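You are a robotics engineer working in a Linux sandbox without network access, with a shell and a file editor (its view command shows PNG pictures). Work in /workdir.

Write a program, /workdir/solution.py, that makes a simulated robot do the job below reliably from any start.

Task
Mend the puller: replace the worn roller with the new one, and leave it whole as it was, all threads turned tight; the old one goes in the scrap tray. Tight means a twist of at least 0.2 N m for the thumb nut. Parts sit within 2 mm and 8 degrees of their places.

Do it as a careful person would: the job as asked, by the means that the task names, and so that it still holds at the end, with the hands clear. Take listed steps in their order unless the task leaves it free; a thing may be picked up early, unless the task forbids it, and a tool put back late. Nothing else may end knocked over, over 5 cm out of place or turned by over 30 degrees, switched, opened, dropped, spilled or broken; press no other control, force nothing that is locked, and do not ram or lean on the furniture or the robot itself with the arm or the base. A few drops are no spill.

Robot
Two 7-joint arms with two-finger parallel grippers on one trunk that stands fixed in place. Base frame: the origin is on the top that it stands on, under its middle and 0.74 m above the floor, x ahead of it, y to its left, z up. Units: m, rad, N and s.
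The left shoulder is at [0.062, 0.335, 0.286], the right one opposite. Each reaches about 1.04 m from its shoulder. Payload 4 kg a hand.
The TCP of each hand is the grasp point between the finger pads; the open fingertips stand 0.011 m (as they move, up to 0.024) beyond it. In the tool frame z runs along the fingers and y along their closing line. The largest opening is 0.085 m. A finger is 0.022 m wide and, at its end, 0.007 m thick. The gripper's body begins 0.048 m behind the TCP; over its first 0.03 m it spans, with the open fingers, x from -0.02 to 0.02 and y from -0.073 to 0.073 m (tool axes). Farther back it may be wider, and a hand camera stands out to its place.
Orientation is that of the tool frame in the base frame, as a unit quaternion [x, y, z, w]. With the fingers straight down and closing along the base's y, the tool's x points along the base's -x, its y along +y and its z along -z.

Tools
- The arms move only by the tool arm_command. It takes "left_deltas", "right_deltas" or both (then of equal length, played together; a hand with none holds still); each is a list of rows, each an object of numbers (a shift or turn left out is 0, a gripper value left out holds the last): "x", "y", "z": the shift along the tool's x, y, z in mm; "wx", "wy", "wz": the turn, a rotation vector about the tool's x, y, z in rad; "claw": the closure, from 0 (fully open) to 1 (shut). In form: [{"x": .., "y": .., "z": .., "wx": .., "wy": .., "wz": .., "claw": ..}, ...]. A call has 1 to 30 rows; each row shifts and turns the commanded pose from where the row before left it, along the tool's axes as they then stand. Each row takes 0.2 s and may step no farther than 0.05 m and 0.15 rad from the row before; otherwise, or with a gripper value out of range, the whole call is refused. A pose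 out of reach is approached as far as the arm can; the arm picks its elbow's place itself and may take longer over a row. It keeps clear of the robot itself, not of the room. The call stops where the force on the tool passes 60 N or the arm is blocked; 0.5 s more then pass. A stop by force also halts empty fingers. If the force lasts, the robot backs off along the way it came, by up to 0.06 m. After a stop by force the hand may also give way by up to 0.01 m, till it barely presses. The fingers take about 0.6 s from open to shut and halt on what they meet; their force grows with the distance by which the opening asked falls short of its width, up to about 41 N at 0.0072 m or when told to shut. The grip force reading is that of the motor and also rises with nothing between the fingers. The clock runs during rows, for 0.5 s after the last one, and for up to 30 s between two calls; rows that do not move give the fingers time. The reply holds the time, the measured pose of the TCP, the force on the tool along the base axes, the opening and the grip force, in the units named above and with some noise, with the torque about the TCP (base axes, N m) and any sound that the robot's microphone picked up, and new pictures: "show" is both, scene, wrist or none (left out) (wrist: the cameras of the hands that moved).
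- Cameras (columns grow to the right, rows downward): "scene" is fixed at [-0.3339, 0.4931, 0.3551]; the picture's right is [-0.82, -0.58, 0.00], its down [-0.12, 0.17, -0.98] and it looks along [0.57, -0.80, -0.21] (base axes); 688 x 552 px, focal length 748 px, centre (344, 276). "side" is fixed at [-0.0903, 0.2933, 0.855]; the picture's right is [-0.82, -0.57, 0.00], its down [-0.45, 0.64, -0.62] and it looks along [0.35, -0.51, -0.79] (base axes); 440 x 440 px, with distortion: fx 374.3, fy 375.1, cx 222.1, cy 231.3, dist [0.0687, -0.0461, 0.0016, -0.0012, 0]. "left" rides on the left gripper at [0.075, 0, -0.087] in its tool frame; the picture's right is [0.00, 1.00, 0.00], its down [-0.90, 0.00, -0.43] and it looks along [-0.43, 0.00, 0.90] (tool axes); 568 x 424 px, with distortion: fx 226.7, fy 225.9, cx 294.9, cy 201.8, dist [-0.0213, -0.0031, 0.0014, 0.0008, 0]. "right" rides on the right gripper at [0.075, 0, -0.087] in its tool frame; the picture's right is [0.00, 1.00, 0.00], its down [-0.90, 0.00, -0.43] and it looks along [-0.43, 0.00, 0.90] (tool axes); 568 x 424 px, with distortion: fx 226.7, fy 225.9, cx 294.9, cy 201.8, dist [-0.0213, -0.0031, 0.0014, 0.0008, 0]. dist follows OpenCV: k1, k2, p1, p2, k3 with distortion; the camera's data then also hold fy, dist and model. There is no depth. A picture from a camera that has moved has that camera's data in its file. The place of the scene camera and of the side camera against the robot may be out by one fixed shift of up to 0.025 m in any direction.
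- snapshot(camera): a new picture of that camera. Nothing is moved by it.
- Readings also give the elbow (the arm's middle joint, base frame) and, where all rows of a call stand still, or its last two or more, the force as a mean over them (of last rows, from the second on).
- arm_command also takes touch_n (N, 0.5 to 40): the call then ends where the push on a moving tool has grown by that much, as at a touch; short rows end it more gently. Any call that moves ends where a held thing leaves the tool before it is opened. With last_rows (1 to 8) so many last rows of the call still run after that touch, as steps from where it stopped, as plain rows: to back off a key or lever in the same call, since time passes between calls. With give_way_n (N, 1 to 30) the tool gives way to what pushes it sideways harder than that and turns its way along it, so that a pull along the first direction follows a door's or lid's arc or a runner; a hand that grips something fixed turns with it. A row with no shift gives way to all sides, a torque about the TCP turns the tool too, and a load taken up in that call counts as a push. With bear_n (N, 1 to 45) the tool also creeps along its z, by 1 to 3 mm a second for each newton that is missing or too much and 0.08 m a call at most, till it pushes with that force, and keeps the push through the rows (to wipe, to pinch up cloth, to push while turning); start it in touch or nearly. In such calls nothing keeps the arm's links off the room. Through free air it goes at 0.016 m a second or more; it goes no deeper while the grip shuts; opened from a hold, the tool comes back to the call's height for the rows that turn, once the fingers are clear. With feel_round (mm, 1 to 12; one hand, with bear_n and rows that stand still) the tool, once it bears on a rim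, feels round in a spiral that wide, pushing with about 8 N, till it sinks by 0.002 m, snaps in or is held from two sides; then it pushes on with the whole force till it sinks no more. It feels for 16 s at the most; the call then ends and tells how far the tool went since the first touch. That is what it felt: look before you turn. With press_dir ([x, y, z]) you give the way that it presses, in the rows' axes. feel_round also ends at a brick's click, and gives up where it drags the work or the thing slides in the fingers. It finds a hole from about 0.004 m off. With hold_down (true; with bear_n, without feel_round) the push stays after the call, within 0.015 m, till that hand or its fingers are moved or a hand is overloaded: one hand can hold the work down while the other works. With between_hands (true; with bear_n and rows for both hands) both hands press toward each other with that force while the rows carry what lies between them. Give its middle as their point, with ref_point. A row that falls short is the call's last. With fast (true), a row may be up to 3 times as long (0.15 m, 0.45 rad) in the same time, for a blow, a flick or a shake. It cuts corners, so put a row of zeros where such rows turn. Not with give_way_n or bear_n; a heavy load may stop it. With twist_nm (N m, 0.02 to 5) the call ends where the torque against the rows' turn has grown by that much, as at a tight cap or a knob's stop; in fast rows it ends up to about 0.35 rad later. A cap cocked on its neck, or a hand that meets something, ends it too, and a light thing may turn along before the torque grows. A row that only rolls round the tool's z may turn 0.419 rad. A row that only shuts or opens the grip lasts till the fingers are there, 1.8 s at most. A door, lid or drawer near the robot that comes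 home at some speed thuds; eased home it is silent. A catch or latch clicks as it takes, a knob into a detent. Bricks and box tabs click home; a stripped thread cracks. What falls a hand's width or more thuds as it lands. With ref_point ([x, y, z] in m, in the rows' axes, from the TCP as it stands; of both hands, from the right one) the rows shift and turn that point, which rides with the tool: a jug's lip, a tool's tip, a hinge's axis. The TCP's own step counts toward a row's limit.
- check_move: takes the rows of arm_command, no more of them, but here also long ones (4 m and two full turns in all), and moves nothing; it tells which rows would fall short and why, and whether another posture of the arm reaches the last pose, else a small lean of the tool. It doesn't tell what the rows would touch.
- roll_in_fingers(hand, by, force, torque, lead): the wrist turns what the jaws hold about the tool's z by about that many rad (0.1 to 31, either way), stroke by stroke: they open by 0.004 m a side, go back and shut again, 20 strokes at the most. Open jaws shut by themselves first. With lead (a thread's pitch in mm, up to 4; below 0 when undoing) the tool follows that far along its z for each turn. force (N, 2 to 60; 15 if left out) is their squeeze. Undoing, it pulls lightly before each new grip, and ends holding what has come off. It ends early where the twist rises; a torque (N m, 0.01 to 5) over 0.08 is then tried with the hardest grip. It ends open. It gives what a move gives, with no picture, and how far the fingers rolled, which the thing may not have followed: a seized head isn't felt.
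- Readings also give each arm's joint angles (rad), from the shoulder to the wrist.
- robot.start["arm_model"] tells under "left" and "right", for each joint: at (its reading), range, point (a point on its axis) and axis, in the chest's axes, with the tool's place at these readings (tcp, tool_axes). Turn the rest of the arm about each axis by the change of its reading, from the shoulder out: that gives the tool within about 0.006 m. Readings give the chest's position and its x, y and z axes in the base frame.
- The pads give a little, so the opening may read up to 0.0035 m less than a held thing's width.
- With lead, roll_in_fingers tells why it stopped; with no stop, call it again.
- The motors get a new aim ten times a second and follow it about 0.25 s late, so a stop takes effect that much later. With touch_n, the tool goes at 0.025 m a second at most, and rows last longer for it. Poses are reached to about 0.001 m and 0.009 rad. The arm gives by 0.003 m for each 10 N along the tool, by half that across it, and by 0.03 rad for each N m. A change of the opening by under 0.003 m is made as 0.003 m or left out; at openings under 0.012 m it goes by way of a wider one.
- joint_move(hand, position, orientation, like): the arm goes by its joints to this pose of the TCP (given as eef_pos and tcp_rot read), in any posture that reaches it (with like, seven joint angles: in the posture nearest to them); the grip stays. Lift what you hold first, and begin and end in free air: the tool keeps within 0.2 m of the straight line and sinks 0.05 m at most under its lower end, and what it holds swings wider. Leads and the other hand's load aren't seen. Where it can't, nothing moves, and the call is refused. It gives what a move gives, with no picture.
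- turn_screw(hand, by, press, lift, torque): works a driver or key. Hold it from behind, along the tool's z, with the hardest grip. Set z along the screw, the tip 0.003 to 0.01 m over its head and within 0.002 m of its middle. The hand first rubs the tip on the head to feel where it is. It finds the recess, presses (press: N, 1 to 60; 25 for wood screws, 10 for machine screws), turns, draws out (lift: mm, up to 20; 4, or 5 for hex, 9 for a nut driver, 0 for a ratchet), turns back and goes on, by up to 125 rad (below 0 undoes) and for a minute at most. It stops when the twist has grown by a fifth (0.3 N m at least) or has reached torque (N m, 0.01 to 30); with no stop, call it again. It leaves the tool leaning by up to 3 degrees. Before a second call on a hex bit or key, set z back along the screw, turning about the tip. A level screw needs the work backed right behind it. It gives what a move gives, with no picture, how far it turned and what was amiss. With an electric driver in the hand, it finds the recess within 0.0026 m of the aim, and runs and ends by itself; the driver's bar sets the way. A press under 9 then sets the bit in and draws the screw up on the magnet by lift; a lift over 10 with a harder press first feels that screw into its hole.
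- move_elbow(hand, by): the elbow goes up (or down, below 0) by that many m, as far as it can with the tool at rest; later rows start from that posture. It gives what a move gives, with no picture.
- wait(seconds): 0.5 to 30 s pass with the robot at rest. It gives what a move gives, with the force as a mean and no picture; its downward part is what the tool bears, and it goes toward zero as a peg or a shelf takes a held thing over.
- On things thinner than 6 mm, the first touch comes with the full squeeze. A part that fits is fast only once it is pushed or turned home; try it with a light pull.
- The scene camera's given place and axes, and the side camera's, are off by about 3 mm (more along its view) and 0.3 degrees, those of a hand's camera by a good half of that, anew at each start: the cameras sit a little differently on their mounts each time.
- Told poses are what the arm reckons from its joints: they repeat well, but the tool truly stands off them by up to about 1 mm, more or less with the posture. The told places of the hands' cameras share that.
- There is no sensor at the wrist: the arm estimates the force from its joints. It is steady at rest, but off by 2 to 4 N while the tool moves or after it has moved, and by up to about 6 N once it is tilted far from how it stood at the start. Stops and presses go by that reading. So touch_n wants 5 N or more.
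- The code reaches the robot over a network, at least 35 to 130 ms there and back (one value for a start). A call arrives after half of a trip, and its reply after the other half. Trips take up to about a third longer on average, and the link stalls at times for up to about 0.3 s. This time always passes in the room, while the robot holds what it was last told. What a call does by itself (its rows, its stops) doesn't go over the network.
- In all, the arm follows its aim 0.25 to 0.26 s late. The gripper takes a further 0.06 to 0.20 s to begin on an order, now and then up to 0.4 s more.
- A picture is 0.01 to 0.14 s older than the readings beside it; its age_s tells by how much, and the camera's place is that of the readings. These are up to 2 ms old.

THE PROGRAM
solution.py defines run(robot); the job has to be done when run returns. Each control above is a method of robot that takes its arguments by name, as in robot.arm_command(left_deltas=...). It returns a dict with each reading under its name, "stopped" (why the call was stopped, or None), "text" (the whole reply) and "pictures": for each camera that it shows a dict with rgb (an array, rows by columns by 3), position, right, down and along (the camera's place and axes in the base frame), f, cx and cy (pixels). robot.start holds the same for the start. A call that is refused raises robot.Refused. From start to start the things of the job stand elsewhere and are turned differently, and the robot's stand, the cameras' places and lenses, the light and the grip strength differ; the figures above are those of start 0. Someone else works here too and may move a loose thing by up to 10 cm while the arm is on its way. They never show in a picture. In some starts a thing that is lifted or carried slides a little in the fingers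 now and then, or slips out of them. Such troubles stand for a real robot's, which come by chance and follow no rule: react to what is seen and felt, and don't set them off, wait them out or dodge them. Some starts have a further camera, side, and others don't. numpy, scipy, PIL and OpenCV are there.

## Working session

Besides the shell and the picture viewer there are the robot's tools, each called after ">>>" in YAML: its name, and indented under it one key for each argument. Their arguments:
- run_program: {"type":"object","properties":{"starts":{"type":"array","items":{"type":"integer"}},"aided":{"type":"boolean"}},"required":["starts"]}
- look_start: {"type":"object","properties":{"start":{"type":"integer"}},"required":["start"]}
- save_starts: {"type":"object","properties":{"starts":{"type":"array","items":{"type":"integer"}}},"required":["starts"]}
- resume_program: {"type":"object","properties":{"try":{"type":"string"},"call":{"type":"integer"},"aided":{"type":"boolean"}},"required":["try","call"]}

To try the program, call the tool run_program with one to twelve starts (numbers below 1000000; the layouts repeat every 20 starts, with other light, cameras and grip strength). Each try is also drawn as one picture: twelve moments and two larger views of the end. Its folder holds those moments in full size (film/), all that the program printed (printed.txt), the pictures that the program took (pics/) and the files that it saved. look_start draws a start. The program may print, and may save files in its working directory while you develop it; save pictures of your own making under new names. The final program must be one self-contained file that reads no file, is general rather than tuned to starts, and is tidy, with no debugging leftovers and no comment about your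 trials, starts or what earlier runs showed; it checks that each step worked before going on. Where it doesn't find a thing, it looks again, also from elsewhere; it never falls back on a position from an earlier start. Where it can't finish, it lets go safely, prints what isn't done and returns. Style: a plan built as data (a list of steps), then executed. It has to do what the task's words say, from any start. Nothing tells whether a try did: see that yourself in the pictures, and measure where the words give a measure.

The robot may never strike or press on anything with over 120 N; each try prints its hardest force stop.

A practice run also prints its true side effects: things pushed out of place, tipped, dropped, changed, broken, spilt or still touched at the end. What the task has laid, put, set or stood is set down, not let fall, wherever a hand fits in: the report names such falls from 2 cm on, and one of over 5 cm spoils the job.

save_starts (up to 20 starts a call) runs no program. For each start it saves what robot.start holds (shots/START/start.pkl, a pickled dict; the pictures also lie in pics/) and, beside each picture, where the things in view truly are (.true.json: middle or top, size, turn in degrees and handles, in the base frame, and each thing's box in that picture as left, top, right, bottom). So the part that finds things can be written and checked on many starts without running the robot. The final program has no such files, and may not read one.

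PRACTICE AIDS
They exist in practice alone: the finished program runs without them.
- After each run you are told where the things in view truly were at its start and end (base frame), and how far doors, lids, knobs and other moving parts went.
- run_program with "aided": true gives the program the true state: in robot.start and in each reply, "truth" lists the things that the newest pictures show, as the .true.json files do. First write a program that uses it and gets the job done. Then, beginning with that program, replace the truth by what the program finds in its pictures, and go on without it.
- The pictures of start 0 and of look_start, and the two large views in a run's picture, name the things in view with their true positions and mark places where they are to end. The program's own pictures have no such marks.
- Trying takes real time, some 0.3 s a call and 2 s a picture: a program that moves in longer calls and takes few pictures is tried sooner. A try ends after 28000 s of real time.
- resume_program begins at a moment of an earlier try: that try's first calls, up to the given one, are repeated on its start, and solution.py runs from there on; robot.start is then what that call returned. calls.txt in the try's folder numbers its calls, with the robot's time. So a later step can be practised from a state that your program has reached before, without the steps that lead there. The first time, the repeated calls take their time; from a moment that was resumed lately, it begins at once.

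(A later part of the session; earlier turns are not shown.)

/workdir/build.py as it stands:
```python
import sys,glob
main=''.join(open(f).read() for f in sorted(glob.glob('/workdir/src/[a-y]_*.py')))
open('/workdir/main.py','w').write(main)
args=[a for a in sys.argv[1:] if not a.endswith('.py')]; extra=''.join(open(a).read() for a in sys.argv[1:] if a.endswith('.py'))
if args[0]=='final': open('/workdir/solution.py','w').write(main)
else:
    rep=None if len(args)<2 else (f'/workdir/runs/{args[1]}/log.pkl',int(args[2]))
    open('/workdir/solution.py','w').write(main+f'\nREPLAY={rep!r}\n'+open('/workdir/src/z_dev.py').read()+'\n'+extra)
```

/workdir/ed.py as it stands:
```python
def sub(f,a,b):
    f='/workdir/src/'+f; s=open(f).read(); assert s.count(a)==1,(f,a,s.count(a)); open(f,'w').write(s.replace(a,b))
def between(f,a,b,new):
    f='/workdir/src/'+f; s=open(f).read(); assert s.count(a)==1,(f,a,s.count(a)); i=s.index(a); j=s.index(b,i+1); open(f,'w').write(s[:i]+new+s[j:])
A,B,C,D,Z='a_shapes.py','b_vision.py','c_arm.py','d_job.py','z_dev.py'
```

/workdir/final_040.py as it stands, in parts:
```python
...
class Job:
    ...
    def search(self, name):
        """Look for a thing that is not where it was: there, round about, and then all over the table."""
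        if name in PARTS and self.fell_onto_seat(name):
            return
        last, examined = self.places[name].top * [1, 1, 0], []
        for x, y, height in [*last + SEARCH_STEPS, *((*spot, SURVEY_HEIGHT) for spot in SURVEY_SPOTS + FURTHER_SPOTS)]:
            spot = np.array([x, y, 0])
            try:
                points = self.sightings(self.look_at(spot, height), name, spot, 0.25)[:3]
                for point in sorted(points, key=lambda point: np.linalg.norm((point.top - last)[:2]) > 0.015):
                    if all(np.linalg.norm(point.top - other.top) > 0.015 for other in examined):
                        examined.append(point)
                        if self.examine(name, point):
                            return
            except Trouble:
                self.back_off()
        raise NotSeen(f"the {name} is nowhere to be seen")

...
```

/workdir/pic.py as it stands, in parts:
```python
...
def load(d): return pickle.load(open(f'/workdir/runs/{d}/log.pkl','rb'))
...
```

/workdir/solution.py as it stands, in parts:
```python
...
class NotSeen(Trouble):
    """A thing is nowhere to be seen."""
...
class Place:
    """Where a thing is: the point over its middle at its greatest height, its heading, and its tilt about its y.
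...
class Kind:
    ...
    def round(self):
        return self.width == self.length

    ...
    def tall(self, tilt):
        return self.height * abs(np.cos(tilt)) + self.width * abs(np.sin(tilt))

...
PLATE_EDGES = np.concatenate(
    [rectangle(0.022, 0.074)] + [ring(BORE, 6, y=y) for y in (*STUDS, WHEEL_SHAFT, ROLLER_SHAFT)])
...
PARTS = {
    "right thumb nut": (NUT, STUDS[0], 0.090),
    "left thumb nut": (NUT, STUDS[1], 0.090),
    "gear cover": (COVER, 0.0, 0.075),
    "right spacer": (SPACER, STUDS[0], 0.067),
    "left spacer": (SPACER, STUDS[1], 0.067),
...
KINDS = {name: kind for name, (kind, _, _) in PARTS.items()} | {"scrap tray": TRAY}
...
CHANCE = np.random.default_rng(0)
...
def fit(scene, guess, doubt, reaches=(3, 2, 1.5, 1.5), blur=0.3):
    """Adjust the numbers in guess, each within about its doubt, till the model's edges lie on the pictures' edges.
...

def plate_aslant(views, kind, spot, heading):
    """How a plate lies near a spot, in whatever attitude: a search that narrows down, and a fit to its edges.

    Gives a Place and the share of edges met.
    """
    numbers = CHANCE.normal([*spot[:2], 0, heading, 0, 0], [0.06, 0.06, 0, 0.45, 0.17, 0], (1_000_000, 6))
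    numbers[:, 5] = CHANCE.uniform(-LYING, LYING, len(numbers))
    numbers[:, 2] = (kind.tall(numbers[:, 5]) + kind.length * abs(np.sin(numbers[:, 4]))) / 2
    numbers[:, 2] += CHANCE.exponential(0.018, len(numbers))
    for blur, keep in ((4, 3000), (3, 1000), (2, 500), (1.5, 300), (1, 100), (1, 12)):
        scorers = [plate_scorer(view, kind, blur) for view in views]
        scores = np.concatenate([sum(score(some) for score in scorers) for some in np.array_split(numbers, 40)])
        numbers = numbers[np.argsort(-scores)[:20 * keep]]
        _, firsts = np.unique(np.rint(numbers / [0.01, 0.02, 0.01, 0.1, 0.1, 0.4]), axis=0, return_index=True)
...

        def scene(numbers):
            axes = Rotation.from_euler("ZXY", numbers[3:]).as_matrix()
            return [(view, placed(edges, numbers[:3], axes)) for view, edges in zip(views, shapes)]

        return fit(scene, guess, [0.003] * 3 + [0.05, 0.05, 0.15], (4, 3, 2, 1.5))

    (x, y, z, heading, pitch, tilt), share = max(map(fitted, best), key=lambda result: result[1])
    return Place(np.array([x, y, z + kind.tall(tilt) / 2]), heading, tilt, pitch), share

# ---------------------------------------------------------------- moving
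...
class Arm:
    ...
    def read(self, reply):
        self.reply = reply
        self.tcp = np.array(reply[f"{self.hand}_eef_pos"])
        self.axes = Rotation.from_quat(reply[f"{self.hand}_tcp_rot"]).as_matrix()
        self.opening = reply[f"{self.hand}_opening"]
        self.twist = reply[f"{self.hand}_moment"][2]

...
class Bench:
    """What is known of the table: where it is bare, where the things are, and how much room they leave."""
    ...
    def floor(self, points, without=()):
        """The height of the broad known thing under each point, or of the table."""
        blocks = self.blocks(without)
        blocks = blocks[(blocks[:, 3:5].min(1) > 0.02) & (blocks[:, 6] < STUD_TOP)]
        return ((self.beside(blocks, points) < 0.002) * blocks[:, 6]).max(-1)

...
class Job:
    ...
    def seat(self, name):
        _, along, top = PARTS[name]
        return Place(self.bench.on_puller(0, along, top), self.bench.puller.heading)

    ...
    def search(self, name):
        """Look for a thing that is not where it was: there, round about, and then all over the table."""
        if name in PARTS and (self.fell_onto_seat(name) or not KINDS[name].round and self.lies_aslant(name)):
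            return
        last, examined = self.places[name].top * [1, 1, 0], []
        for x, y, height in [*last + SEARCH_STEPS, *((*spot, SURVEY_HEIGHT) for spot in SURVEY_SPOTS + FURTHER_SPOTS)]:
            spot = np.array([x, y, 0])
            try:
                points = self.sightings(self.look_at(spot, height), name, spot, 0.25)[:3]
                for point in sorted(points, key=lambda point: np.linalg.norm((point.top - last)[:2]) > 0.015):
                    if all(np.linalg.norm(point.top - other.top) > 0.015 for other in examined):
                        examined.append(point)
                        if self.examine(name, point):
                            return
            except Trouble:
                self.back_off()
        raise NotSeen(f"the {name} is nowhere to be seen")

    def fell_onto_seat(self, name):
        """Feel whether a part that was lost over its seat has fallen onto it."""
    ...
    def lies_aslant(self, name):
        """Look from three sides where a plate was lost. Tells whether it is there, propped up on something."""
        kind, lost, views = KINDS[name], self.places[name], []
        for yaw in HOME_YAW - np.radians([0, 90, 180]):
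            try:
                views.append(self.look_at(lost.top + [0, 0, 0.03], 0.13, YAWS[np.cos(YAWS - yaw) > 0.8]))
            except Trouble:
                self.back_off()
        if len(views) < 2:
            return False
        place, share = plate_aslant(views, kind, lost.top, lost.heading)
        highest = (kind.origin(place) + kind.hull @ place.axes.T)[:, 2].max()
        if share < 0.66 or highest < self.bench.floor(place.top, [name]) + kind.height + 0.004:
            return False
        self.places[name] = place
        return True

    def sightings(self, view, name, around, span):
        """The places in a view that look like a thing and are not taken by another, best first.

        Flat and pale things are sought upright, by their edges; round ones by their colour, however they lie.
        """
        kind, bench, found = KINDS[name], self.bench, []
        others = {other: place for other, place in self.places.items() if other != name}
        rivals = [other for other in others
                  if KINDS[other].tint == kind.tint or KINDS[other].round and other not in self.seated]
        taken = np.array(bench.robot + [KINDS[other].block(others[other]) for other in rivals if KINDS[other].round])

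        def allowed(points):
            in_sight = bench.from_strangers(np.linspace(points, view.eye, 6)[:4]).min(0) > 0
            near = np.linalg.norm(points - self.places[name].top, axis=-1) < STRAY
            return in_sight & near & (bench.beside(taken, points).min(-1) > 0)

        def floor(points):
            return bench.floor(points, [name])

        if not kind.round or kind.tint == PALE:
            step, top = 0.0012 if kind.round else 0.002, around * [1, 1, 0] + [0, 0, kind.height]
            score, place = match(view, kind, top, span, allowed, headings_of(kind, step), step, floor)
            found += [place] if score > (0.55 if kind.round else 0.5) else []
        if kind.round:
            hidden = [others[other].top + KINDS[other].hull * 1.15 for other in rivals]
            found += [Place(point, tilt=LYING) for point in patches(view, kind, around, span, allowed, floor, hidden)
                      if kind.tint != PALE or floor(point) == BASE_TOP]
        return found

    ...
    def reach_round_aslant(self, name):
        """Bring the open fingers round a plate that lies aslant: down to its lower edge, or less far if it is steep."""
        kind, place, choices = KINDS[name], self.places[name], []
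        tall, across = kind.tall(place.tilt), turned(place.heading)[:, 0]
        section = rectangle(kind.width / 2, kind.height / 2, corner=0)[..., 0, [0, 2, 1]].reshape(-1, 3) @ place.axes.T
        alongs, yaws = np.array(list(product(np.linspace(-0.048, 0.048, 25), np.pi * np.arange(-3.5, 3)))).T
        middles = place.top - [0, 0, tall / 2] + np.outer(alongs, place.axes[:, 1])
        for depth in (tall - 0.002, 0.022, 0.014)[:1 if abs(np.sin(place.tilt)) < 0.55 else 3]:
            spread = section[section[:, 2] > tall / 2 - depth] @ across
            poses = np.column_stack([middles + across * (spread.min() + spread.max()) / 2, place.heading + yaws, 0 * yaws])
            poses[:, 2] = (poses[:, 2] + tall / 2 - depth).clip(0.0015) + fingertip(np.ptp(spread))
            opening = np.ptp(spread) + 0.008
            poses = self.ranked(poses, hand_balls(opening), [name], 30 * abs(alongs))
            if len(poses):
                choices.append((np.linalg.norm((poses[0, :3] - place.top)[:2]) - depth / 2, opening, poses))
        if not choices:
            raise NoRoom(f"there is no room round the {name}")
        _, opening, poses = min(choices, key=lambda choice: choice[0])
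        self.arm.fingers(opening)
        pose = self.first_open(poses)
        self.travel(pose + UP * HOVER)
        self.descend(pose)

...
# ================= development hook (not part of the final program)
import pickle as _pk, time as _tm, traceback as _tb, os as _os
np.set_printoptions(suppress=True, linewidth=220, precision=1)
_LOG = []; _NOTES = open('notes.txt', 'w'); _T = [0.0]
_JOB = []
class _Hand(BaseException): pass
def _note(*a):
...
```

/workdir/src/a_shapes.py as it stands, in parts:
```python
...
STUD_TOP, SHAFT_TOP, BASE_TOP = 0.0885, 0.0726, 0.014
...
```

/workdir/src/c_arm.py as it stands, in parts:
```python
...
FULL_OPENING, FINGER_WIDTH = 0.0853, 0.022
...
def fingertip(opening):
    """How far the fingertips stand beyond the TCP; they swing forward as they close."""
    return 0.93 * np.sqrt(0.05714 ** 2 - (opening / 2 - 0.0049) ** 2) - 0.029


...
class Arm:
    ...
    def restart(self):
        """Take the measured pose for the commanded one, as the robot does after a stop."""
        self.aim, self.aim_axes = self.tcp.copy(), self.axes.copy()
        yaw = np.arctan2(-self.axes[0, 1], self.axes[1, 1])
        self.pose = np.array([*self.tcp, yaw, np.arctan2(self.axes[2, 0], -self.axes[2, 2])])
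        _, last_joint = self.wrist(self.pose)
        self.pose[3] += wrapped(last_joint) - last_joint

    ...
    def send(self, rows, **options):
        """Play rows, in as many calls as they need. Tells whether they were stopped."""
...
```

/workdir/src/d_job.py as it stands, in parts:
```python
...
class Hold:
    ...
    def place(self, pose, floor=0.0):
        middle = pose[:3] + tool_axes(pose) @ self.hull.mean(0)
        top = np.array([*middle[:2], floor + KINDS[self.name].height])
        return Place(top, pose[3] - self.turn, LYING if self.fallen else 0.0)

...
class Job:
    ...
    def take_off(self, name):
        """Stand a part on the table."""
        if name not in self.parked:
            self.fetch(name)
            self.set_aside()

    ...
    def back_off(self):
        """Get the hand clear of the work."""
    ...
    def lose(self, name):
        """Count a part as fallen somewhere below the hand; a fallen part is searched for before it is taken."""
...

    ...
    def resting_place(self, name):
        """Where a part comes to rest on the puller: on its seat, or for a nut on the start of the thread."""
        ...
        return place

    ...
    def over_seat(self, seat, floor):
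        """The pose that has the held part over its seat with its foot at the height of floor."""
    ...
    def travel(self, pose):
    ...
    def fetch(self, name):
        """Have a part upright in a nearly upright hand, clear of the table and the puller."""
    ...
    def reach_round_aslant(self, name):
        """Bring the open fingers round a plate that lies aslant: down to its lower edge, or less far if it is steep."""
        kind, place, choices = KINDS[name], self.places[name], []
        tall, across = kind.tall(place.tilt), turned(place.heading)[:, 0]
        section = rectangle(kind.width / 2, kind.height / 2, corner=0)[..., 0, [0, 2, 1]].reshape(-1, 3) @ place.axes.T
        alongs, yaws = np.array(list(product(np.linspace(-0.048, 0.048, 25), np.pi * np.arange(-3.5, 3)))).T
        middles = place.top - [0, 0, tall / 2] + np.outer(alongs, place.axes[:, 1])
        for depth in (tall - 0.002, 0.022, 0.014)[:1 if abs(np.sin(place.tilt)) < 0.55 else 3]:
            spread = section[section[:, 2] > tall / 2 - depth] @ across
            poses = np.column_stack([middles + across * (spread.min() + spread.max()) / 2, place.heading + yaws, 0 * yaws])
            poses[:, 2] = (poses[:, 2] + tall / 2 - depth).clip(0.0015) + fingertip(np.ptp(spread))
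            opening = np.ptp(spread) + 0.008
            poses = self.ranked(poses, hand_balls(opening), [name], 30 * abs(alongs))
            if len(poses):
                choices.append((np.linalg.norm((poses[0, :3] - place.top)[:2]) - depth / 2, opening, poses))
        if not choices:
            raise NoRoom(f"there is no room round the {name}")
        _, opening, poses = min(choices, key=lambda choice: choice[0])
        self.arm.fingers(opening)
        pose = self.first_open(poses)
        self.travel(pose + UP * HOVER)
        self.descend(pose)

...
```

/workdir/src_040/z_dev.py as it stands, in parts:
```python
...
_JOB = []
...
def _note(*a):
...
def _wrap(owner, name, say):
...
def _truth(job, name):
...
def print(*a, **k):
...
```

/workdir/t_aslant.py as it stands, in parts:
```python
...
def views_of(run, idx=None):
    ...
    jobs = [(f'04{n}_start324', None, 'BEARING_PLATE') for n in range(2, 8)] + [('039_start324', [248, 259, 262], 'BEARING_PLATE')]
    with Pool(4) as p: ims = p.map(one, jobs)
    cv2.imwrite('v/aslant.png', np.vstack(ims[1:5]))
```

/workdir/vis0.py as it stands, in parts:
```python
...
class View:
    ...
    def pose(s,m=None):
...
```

>>> resume_program:
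  try: "039_start324"
  call: 239
  aided: true

```text
start 324: the program ran to its end; ended at 491 s after 15 calls; force stops 0; side effects: none; picture: runs/048_start324/film.png
truly, at the start (base frame, m): roller middle [0.205, -0.077, 0.015], turned 161.0 degrees; knurled wheel middle [0.24, 0.058, 0.029], turned -90.0 degrees; bearing plate middle [0.24, 0.075, 0.049], turned -90.0 degrees; large gear middle [0.24, 0.09, 0.058], turned -90.0 degrees; gear cover middle [0.24, 0.075, 0.071], turned -90.0 degrees; thumb nut middle [0.24, 0.135, 0.082], turned -90.0 degrees; thumb nut middle [0.24, 0.015, 0.082], turned -90.0 degrees; worn roller middle [0.24, 0.09, 0.029], turned -90.0 degrees; scrap top [0.337, -0.182, 0.004], turned -87.0 degrees; elastic puller leaflet middle [0.518, -0.076, 0.133], turned -86.0 degrees; scrap tray middle [0.337, -0.182, 0.014], turned -87.0 degrees; tension unit leaflet middle [0.529, 0.535, 0.133], turned -90.0 degrees
truly, at the end (base frame, m): roller middle [0.24, 0.09, 0.029], turned 162.0 degrees; knurled wheel middle [0.24, 0.058, 0.029], turned -90.0 degrees; bearing plate middle [0.378, 0.235, 0.004], turned -90.0 degrees; large gear middle [0.161, 0.225, 0.005], turned -81.0 degrees; small gear middle [0.142, 0.153, 0.005], turned -90.0 degrees; gear cover middle [0.143, 0.046, 0.004], turned -90.0 degrees; spacer middle [0.269, -0.072, 0.007], turned -90.0 degrees; spacer middle [0.323, 0.189, 0.007], turned -90.0 degrees; thumb nut middle [0.188, 0.179, 0.008], turned 55.0 degrees; thumb nut middle [0.315, -0.054, 0.008], turned 54.0 degrees; worn roller middle [0.335, -0.181, 0.019], turned -135.0 degrees; scrap top [0.337, -0.182, 0.004], turned -87.0 degrees; tension unit leaflet middle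 [0.529, 0.535, 0.133], turned -90.0 degrees; elastic puller leaflet middle [0.518, -0.076, 0.133], turned -86.0 degrees; scrap tray middle [0.337, -0.182, 0.014], turned -87.0 degrees
RECOVERED after 0
```

```bash
cd /workdir; d=$(ls -d runs/*_start324 | tail -1); awk '/^\[239 /{f=1} f' $d/notes.txt | cut -c1-190 | head -70
```

```text
[239 t448] STEP put_on bearing plate
[239 t448] STEP take_off bearing plate
[241 t474]   best [240.   74.1  68.2] [-90.2   0. ] of 19
[243 t476]    match 0.68 (array([240. ,  75.1,  53. ]), -0.2)
[243 t476]    fit 0.82 [240.1  74.4  -8.8]
[243 t476]    fit 0.71 [240.   74.1 -17.5   0.2]
[243 t476]   locate bearing plate True [240.1  74.4  53. ] truth [240.  75.  49.] yaw -90.0 tilt 0
[246 t480]   hold bearing plate [-0.6  0.  14.9] lean 0 op 0.0439 grip 42.9
[248 t482]   best [377.  233.6  22.9] [-90.   0.] of 1568
[251 t488]   push [377.  233.6  21.9] off [0.5 0.7 0.8] F [-1.4, -0.6, 1.8]
[254 t491]    match 0.91 (array([378., 234.,   8.]), 0.0)
[254 t491]    fit 0.95 [377.8 233.7   0.2]
[254 t491]    fit 1.00 [377.7 233.6   1.8  -0.1]
[254 t491]   locate bearing plate True [377.8 233.7   8. ] truth [378. 235.   4.] yaw -90.0 tilt 0
```

```bash
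cd /workdir && python3 - <<'EOF'
from ed import *
sub(D,'''            poses = np.column_stack([middles + across * (spread.min() + spread.max()) / 2, place.heading + yaws, 0 * yaws])
            poses[:, 2] = (poses[:, 2] + tall / 2 - depth).clip(0.0015) + fingertip(np.ptp(spread))
            opening = np.ptp(spread) + 0.008
''','''            spots, opening = middles + across * (spread.min() + spread.max()) / 2, np.ptp(spread) + 0.008
            heights = (spots[:, 2] + tall / 2 - depth).clip(0.0015) + fingertip(np.ptp(spread))
            poses = np.column_stack([spots[:, :2], heights, place.heading + yaws, 0 * yaws])
''')
EOF
cat > exp/prec.py <<'EOF'
_name = []
_wrap(None, 'plate_aslant', lambda r, *a: _note('   aslant %.2f' % r[1], r[0].top * 1000, np.degrees([r[0].heading, r[0].pitch, r[0].tilt]), _truth(_JOB[0], _name[0])))
def experiment(job):
    rng = np.random.default_rng(int(_tm.time() * 1000) % 2**31 + _os.getpid())
    arm, name = job.arm, job.hold.name; _name.append(name)
    for cycle in range(4):
        try:
            job.fetch(name)
            end = job.over_seat(job.resting_place(name), STUD_TOP + 0.0165)
            angle = rng.uniform(-1.9, 1.9)
            start = end + 0.07 * np.array([np.cos(angle), np.sin(angle), 0, 0, 0]) + [0, 0, 0, rng.choice([0, 0, rng.uniform(-0.5, 0.5)]), 0]
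            job.travel(start)
            rows, position, axes = arm.rows([end], step=0.03)
            rows[int(rng.integers(0, 3))]['claw'] = 1 - (arm.opening + 0.008) / FULL_OPENING
            arm.send(rows); arm.send([{'x': 0.0}] * 3); arm.restart()
        except Trouble as t: _note('early', t)
        job.lose(name); job.back_off(); job.tried, job.failed = [], []
        _note('DROPPED', cycle)
        for n in range(3):
            try:
                job.take_off(name); _bi.print('RECOVERED after', n); break
            except Trouble as t:
                _bi.print('trouble', str(t)[:70], len(t.detour)); job.back_off()
        else: return
EOF
python3 build.py dev 039_start324 176 exp/prec.py; awk 'length>120 {print FILENAME": "FNR}' src/[a-d]*.py
```

```text
(no output)
```

>>> resume_program:
  try: "039_start324"
  call: 176
  aided: true

```text
start 324: the program ran to its end; ended at 1030 s after 359 calls; force stops 0; side effects: none; picture: runs/049_start324/film.png
truly, at the start (base frame, m): roller middle [0.205, -0.077, 0.015], turned 161.0 degrees; knurled wheel middle [0.24, 0.058, 0.029], turned -90.0 degrees; bearing plate middle [0.24, 0.075, 0.049], turned -90.0 degrees; large gear middle [0.24, 0.09, 0.058], turned -90.0 degrees; gear cover middle [0.24, 0.075, 0.071], turned -90.0 degrees; thumb nut middle [0.24, 0.135, 0.082], turned -90.0 degrees; thumb nut middle [0.24, 0.015, 0.082], turned -90.0 degrees; worn roller middle [0.24, 0.09, 0.029], turned -90.0 degrees; scrap top [0.337, -0.182, 0.004], turned -87.0 degrees; elastic puller leaflet middle [0.518, -0.076, 0.133], turned -86.0 degrees; scrap tray middle [0.337, -0.182, 0.014], turned -87.0 degrees; tension unit leaflet middle [0.529, 0.535, 0.133], turned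 -90.0 degrees
truly, at the end (base frame, m): roller middle [0.205, -0.077, 0.015], turned 161.0 degrees; knurled wheel middle [0.24, 0.058, 0.029], turned -91.0 degrees; bearing plate middle [0.386, 0.207, 0.004], turned -90.0 degrees; large gear middle [0.161, 0.225, 0.005], turned -81.0 degrees; small gear middle [0.142, 0.153, 0.005], turned -90.0 degrees; gear cover middle [0.143, 0.046, 0.004], turned -90.0 degrees; spacer middle [0.269, -0.072, 0.007], turned -90.0 degrees; spacer middle [0.323, 0.189, 0.007], turned -90.0 degrees; thumb nut middle [0.188, 0.179, 0.008], turned 55.0 degrees; thumb nut middle [0.315, -0.054, 0.008], turned 54.0 degrees; worn roller middle [0.24, 0.09, 0.029], turned -73.0 degrees; scrap top [0.337, -0.182, 0.004], turned -87.0 degrees; elastic puller leaflet middle [0.518, -0.076, 0.133], turned -86.0 degrees; tension unit leaflet middle [0.529, 0.535, 0.133], turned -90.0 degrees; scrap tray middle [0.337, -0.182, 0.014], turned -87.0 degrees
trouble stopped in row 5 (right hand): the force on the tool changed by as muc 0
RECOVERED after 1
RECOVERED after 0
RECOVERED after 0
RECOVERED after 0
```

```bash
cd /workdir; d=$(ls -d runs/*_start324 | tail -1); awk '/DROPPED/{f=1} f' $d/notes.txt | grep -vE "match|  fit |sightings|best.* of [0-9]{3,}$" | cut -c1-170 | head -70
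```

```text
[182 t403] DROPPED 0
[182 t403] STEP take_off bearing plate
[197 t419]   best [227.3  95.5 195. ] [-240.    0.] of 67
[200 t423]    aslant 0.85 [291.6  61.9  58.3] [17.3  0.4 83.2] truth [280.  61.  36.] yaw -73.0 tilt 114
[202 t443]   best [297.5  42.8  39.7] [-72.7  -0. ] of 16
[205 t451]    STOP stopped in row 5 (right hand): the force on the tool changed by as much as was asked; the commanded pose now lies on the row's line, as far along as t 
[205 t451] TROUBLE stopped in row 5 (right hand): the force on the tool changed by as much as was asked; the commanded pose now lies on the row's line, as far along as th
[207 t454] STEP take_off bearing plate
[215 t460]   best [279.1  83.6 218.3] [-240.    0.] of 89
[217 t464]    aslant 0.84 [287.   62.7  60.7] [19.5  1.6 95.5] truth [281.  61.  36.] yaw -70.0 tilt 111
[219 t481]   best [296.   40.4  62.2] [-250.5   -0. ] of 18
[223 t487]   hold bearing plate [-24.2  -4.   24.7] lean 0 op 0.0079 grip 43.0
[228 t499]   push [370.7 229.4  47.6] off [0.4 0.3 1. ] F [-1.0, 1.1, 1.7]
[229 t502]    TEXT right hand out of reach, approached as far as the arm can: row 7 (row 7: joint 4 at its end (1 is at the shoulder); short by 0.011 m and 0.0 rad)
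[239 t510]   best [364.5 227.7 168. ] [-240.    0.] of 49
[241 t514]    aslant 0.89 [378.4 208.   11. ] [195.6   0.7  -6.2] truth [378. 209.   4.] yaw 106.0 tilt 0
[248 t545]   locate bearing plate True [378.7 208.1   8. ] truth [378. 209.   4.] yaw 106.0 tilt 0
[250 t546]   best [377.7 211.3  24.8] [-254.4   10. ] of 11
[253 t554]   locate bearing plate True [378.5 208.2   8. ] truth [378. 209.   4.] yaw 106.0 tilt 0
[255 t556]   locate bearing plate True [378.4 208.3   8. ] truth [378. 209.   4.] yaw 106.0 tilt 0
[257 t559]   hold bearing plate [-0.3  0.  16.8] lean 10 op 0.0439 grip 42.7
[262 t569]   push [386.  203.4  23.6] off [-0.3 -0.1  1. ] F [-1.7, -0.6, 1.4]
[265 t572]   locate bearing plate True [385.8 206.    8. ] truth [386. 207.   4.] yaw -90.0 tilt 0
[267 t573]   best [385.8 206.   23.2] [-90.3   0. ] of 9
[270 t576]   locate bearing plate True [386.1 206.4   8. ] truth [386. 207.   4.] yaw -90.0 tilt 0
[272 t578]   locate bearing plate True [385.9 206.2   8. ] truth [386. 207.   4.] yaw -90.0 tilt 0
[274 t581]   hold bearing plate [ 0.1  0.  16. ] lean 0 op 0.0439 grip 43.0
[283 t591] DROPPED 1
[283 t591] STEP take_off bearing plate
[298 t607]   best [227.4  95.2 195. ] [-240.    0.] of 67
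[301 t611]    aslant 0.87 [266.9 139.4  50.9] [ 4.4 -4.3 42.6] truth [267. 140.  33.] yaw -85.0 tilt 44
[303 t635]   best [261.2 159.   50.8] [-85.6  -0. ] of 2
[307 t645]   hold bearing plate [-20.9   4.   17.4] lean 0 op 0.0079 grip 43.4
[315 t656]   push [386.  226.9  43.6] off [-0.5  0.2 -1. ] F [-0.7, 1.0, -1.0]
[326 t667]   best [373.5 227.7 168. ] [-240.    0.] of 44
[328 t671]    aslant 0.92 [387.3 206.6   9.8] [ 0.2 -0.4  2.5] truth [387. 207.   4.] yaw -90.0 tilt 180
[335 t701]   locate bearing plate True [387.1 206.7   8. ] truth [387. 207.   4.] yaw -90.0 tilt 180
[337 t702]   best [387.1 206.7  23.2] [-89.8   0. ] of 9
[340 t704]   locate bearing plate True [387.1 206.7   8. ] truth [387. 207.   4.] yaw -90.0 tilt 180
[342 t706]   locate bearing plate True [387.2 206.3   8. ] truth [387. 207.   4.] yaw -90.0 tilt 180
[344 t710]   hold bearing plate [-0.2  0.  14.9] lean 0 op 0.0439 grip 42.7
[348 t715]   push [386.  206.2  21.9] off [-0.1  0.3  0.6] F [-0.4, -0.3, 0.1]
[351 t718]   locate bearing plate True [385.9 206.2   8. ] truth [386. 207.   4.] yaw -90.0 tilt 180
[353 t719]   best [385.9 206.2  23.2] [-89.8   0. ] of 9
[355 t720]   locate bearing plate True [385.9 206.6   8. ] truth [386. 207.   4.] yaw -90.0 tilt 180
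[357 t722]   locate bearing plate True [386.  206.4   8. ] truth [386. 207.   4.] yaw -90.0 tilt 180
[359 t726]   hold bearing plate [-0.1  0.  15.3] lean 0 op 0.0439 grip 43.1
[368 t737] DROPPED 2
[368 t737] STEP take_off bearing plate
[371 t742]    STOP stopped in row 6 (right hand): the force on the tool changed by as much as was asked; the commanded pose now lies on the row's line, as far along as t 
[382 t752]   best [227.9  95.8 160. ] [-240.    0.] of 67
[384 t755]    aslant 0.71 [265.6 101.7  61.6] [  2.6   0.3 -92.9] truth [265.  98.  36.] yaw -87.0 tilt 90
[386 t776]   best [264.8 101.7  71.7] [-87.4  -0. ] of 15
[390 t785]   hold bearing plate [ 0.  -4.  32.5] lean 0 op 0.0079 grip 42.3
[395 t794]   push [386.  206.   53.8] off [-0.1  0.4  4.1] F [-1.0, -0.4, 6.0]
[406 t804]   best [373.5 227.7 168. ] [-240.    0.] of 44
[408 t808]    aslant 0.91 [384.7 201.   10.1] [0.  0.  2.9] truth [385. 202.   4.] yaw -90.0 tilt 0
[415 t838]   locate bearing plate True [384.6 201.2   8. ] truth [385. 202.   4.] yaw -90.0 tilt 0
[417 t839]   best [384.6 201.2  23.2] [-89.9   0. ] of 9
[420 t842]   locate bearing plate True [384.7 201.    8. ] truth [385. 202.   4.] yaw -90.0 tilt 0
[422 t844]   locate bearing plate True [384.7 200.8   8. ] truth [385. 202.   4.] yaw -90.0 tilt 0
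[424 t847]   hold bearing plate [-0.4  0.  15.6] lean 0 op 0.0439 grip 43.0
[428 t852]   push [386.  206.4  22.6] off [ 0.  -0.2  1.1] F [-1.0, -0.3, 1.7]
[431 t855]   locate bearing plate True [386.3 205.9   8. ] truth [386. 207.   4.] yaw -90.0 tilt 0
[433 t856]   best [386.3 205.9  23.2] [-89.8   0. ] of 9
[435 t858]   locate bearing plate True [386.1 205.8   8. ] truth [386. 207.   4.] yaw -90.0 tilt 0
[437 t860]   locate bearing plate True [386.1 206.    8. ] truth [386. 207.   4.] yaw -90.0 tilt 0
[439 t863]   hold bearing plate [ 0.1 -0.  15. ] lean 0 op 0.0439 grip 43.0
[448 t874] DROPPED 3
[448 t874] STEP take_off bearing plate
```

```bash
cd /workdir && cp final_040.py solution.py && awk '/DROPPED 3/{f=1} f' runs/049_start324/notes.txt | grep -E "aslant|hold|STOP" | cut -c1-150; python3 - <<'EOF'
from ed import *
sub(D,'''        if share < 0.66 or highest < self.bench.floor(place.top, [name]) + kind.height + 0.004:
''','''        if share < 0.66 or highest < kind.height + 0.006:
''')
sub(D,'''Tells whether it is there, propped up on something."""''','''Tells whether it is there, but not flat on the table."""''')
s=open('t_aslant.py').read()
s=s.replace("    with Pool(4)","""    import pickle
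    L = pickle.load(open('runs/049_start324/log.pkl', 'rb'))['log']; pics = [i for i, l in enumerate(L) if l[2].get('pictures')]
    jobs = [('049_start324', [i for i in pics if i < n][-3:], 'BEARING_PLATE') for n in (200, 217, 301, 384)] + jobs
    jobs = [jobs[int(a)] for a in sys.argv[1:]] or jobs
    with Pool(2)""").replace("ims[1:5]","ims[:4]")
open('t_aslant.py','w').write(s)
EOF
python3 build.py final; cp final_040.py solution.py; OMP_NUM_THREADS=1 timeout 300 python3 t_aslant.py 0 1 3 10
```

```text
[451 t879]    STOP stopped in row 6 (right hand): the force on the tool changed by as much as was asked; the commanded pose now lies on the row's line
[465 t892]    aslant 0.79 [271.8  61.6  61.1] [ -7.4  -0.3 -88.2] truth [272.  63.  36.] yaw -97.0 tilt 90
[471 t922]   hold bearing plate [ 4.2 -4.  24.3] lean 0 op 0.0079 grip 43.3
[489 t944]    aslant 0.87 [377.2 206.9  11.5] [-0.3 -1.   7.7] truth [377. 208.   4.] yaw -90.0 tilt 0
[495 t972]   hold bearing plate [-0.2  1.5 10. ] lean 0 op 0.0439 grip 42.9
[512 t990]    aslant 0.91 [386.4 206.3  10.2] [-0.3 -0.4  3.6] truth [386. 207.   4.] yaw -90.0 tilt 0
[528 t1022]   hold bearing plate [ 0.2  0.  15.2] lean 0 op 0.0439 grip 42.9
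049_start324 BEARING_PLATE share 0.85 [291.6  61.8  35.9] [ 17.4   1.4 -96.8] | truth [280.  61.  36.] 17.0 114 22 s
049_start324 BEARING_PLATE share 0.84 [287.1  62.6  38.7] [19.4  2.2 95.5] | truth [281.  61.  36.] 20.0 111 22 s
049_start324 BEARING_PLATE share 0.69 [265.6 102.1  39.4] [  2.6   0.3 -92.8] | truth [265.  98.  36.] 3.0 90 20 s
039_start324 BEARING_PLATE share 0.84 [274.5  87.7  34.3] [ -0.1   0.2 -50.4] | truth [274.  88.  33.] 0.0 130 23 s
```

View /workdir/v/aslant.png

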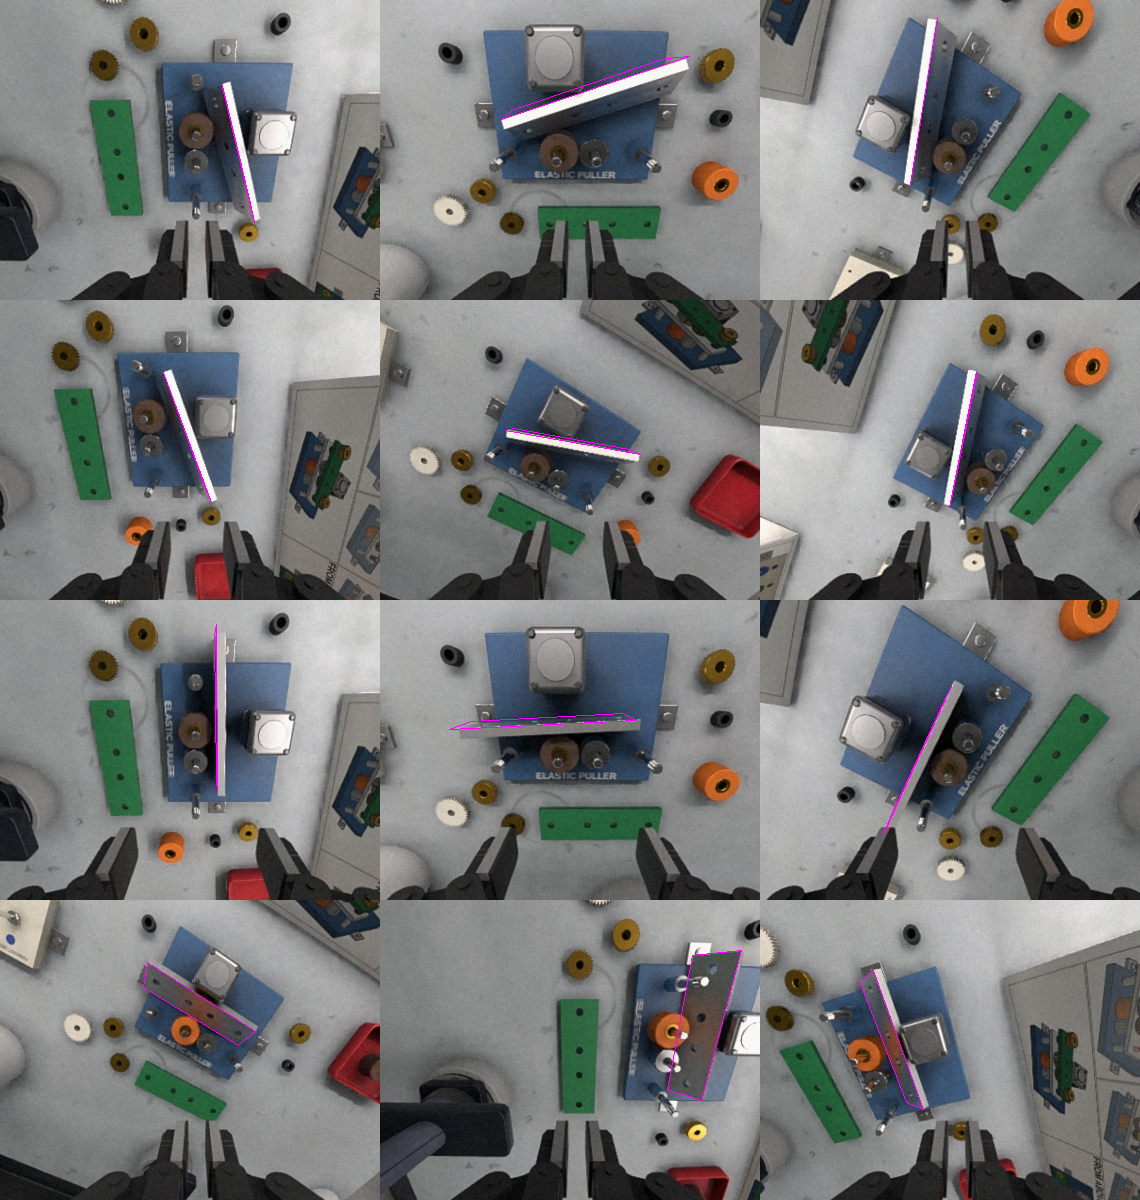

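```bash
cd /workdir && python3 - <<'EOF'
from ed import *
sub(D,'''        if name in PARTS and (self.fell_onto_seat(name) or not KINDS[name].round and self.lies_aslant(name)):
''','''        if name in PARTS and self.fell_onto_seat(name):
''')
sub(D,'''        raise NotSeen(f"the {name} is nowhere to be seen")
''','''        if KINDS[name].edges is not PLATE_EDGES or not self.lies_aslant(name):
            raise NotSeen(f"the {name} is nowhere to be seen")
''')
sub(D,'''Tells whether it is there, but not flat on the table."""
        kind, lost, views = KINDS[name], self.places[name], []''','''Tells whether it is there, propped up or on its edge."""
        lost, views = self.places[name], []''')
between(D,'''        place, share = plate_aslant(views, kind''','''    def sightings(''','''        self.places[name] = plate_aslant(views, KINDS[name], lost) or lost
        return self.places[name] is not lost

''')
sub(B,'''def plate_aslant(views, kind, spot, heading):
    """How a plate lies near a spot, in whatever attitude: a search that narrows down, and a fit to its edges.

    Gives a Place and the share of edges met.
    """
    numbers = CHANCE.normal([*spot[:2], 0, heading, 0, 0]''','''def plate_aslant(views, kind, near):
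    """How a plate lies near a place, in any attitude: a search that narrows down, and a fit. Gives a Place, or None."""
    numbers = CHANCE.normal([*near.top[:2], 0, near.heading, 0, 0]''')
sub(B,'''    return Place(np.array([x, y, z + kind.tall(tilt) / 2]), heading, tilt, pitch), share
''','''    return Place(np.array([x, y, z + kind.tall(tilt) / 2]), heading, tilt, pitch) if share > 0.63 else None
''')
sub(D,'''        for depth in (tall - 0.002, 0.022, 0.014)[:1 if abs(np.sin(place.tilt)) < 0.55 else 3]:
''','''        steepness = abs(np.sin(place.tilt))
        for depth in [tall - 0.002] * int(steepness < 0.9) + [0.022, 0.014] * int(steepness > 0.55):
''')
EOF
python3 build.py final; awk 'length>120 {print FILENAME": "FNR}' solution.py; python3 -m pyflakes solution.py 2>&1 | head -5; cp solution.py final_050.py; rm -rf src_050; cp -r src src_050
cat > t_quick.py <<'EOF'
import numpy as np, main as M, t_aslant as T
views, t = T.views_of('039_start324', [248, 259, 262])
p = M.plate_aslant(views, M.BEARING_PLATE, M.Place(np.array([0.24, 0.074, 0]), 0.0, M.LYING)); print(p, t['centre'])
class Arm:
    def reaches(s, poses): return np.ones(len(poses), bool)
    def fingers(s, o): print('opening', o)
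job = M.Job.__new__(M.Job); job.arm = Arm(); job.failed = []
job.bench = M.Bench(np.array([0.062, -0.335, 0.286]), np.array([0.062, 0.335, 0.286])); job.places = job.bench.places
job.bench.puller = M.Place(np.array([0.24, 0.0745, 0])); job.bench.gap = np.ones((267, 350))
job.places['new roller'] = job.seat('new roller')
job.first_open = lambda poses: poses[0]; job.travel = lambda pose: None; job.descend = lambda pose: print(pose.round(3))
for place in (p, M.Place(np.array([0.268, 0.13, 0.058]), 0, 1.56), M.Place(np.array([0.157, 0.064, 0.02]), 0.4, -0.07, -0.03)):
    job.places['bearing plate'] = place; job.reach_round_aslant('bearing plate')
EOF
OMP_NUM_THREADS=1 timeout 120 python3 t_quick.py; diff final_040.py solution.py | grep -c '^[<>]'
```

```text
python3.13: No module named pyflakes
Place(top=array([0.3, 0.1, 0.1]), heading=np.float64(-0.0017901012507106472), tilt=np.float64(-0.8803700532279071), pitch=np.float64(0.0032460163090820213)) [0.274, 0.088, 0.033]
opening 0.025065279788794415
[ 0.3  0.   0.1 -1.6 -0. ]
opening 0.016228251501000063
[ 0.3  0.2  0.1 -1.6 -0. ]
opening 0.052389615369988984
[ 0.2  0.1  0.  -1.2 -0. ]
156
```

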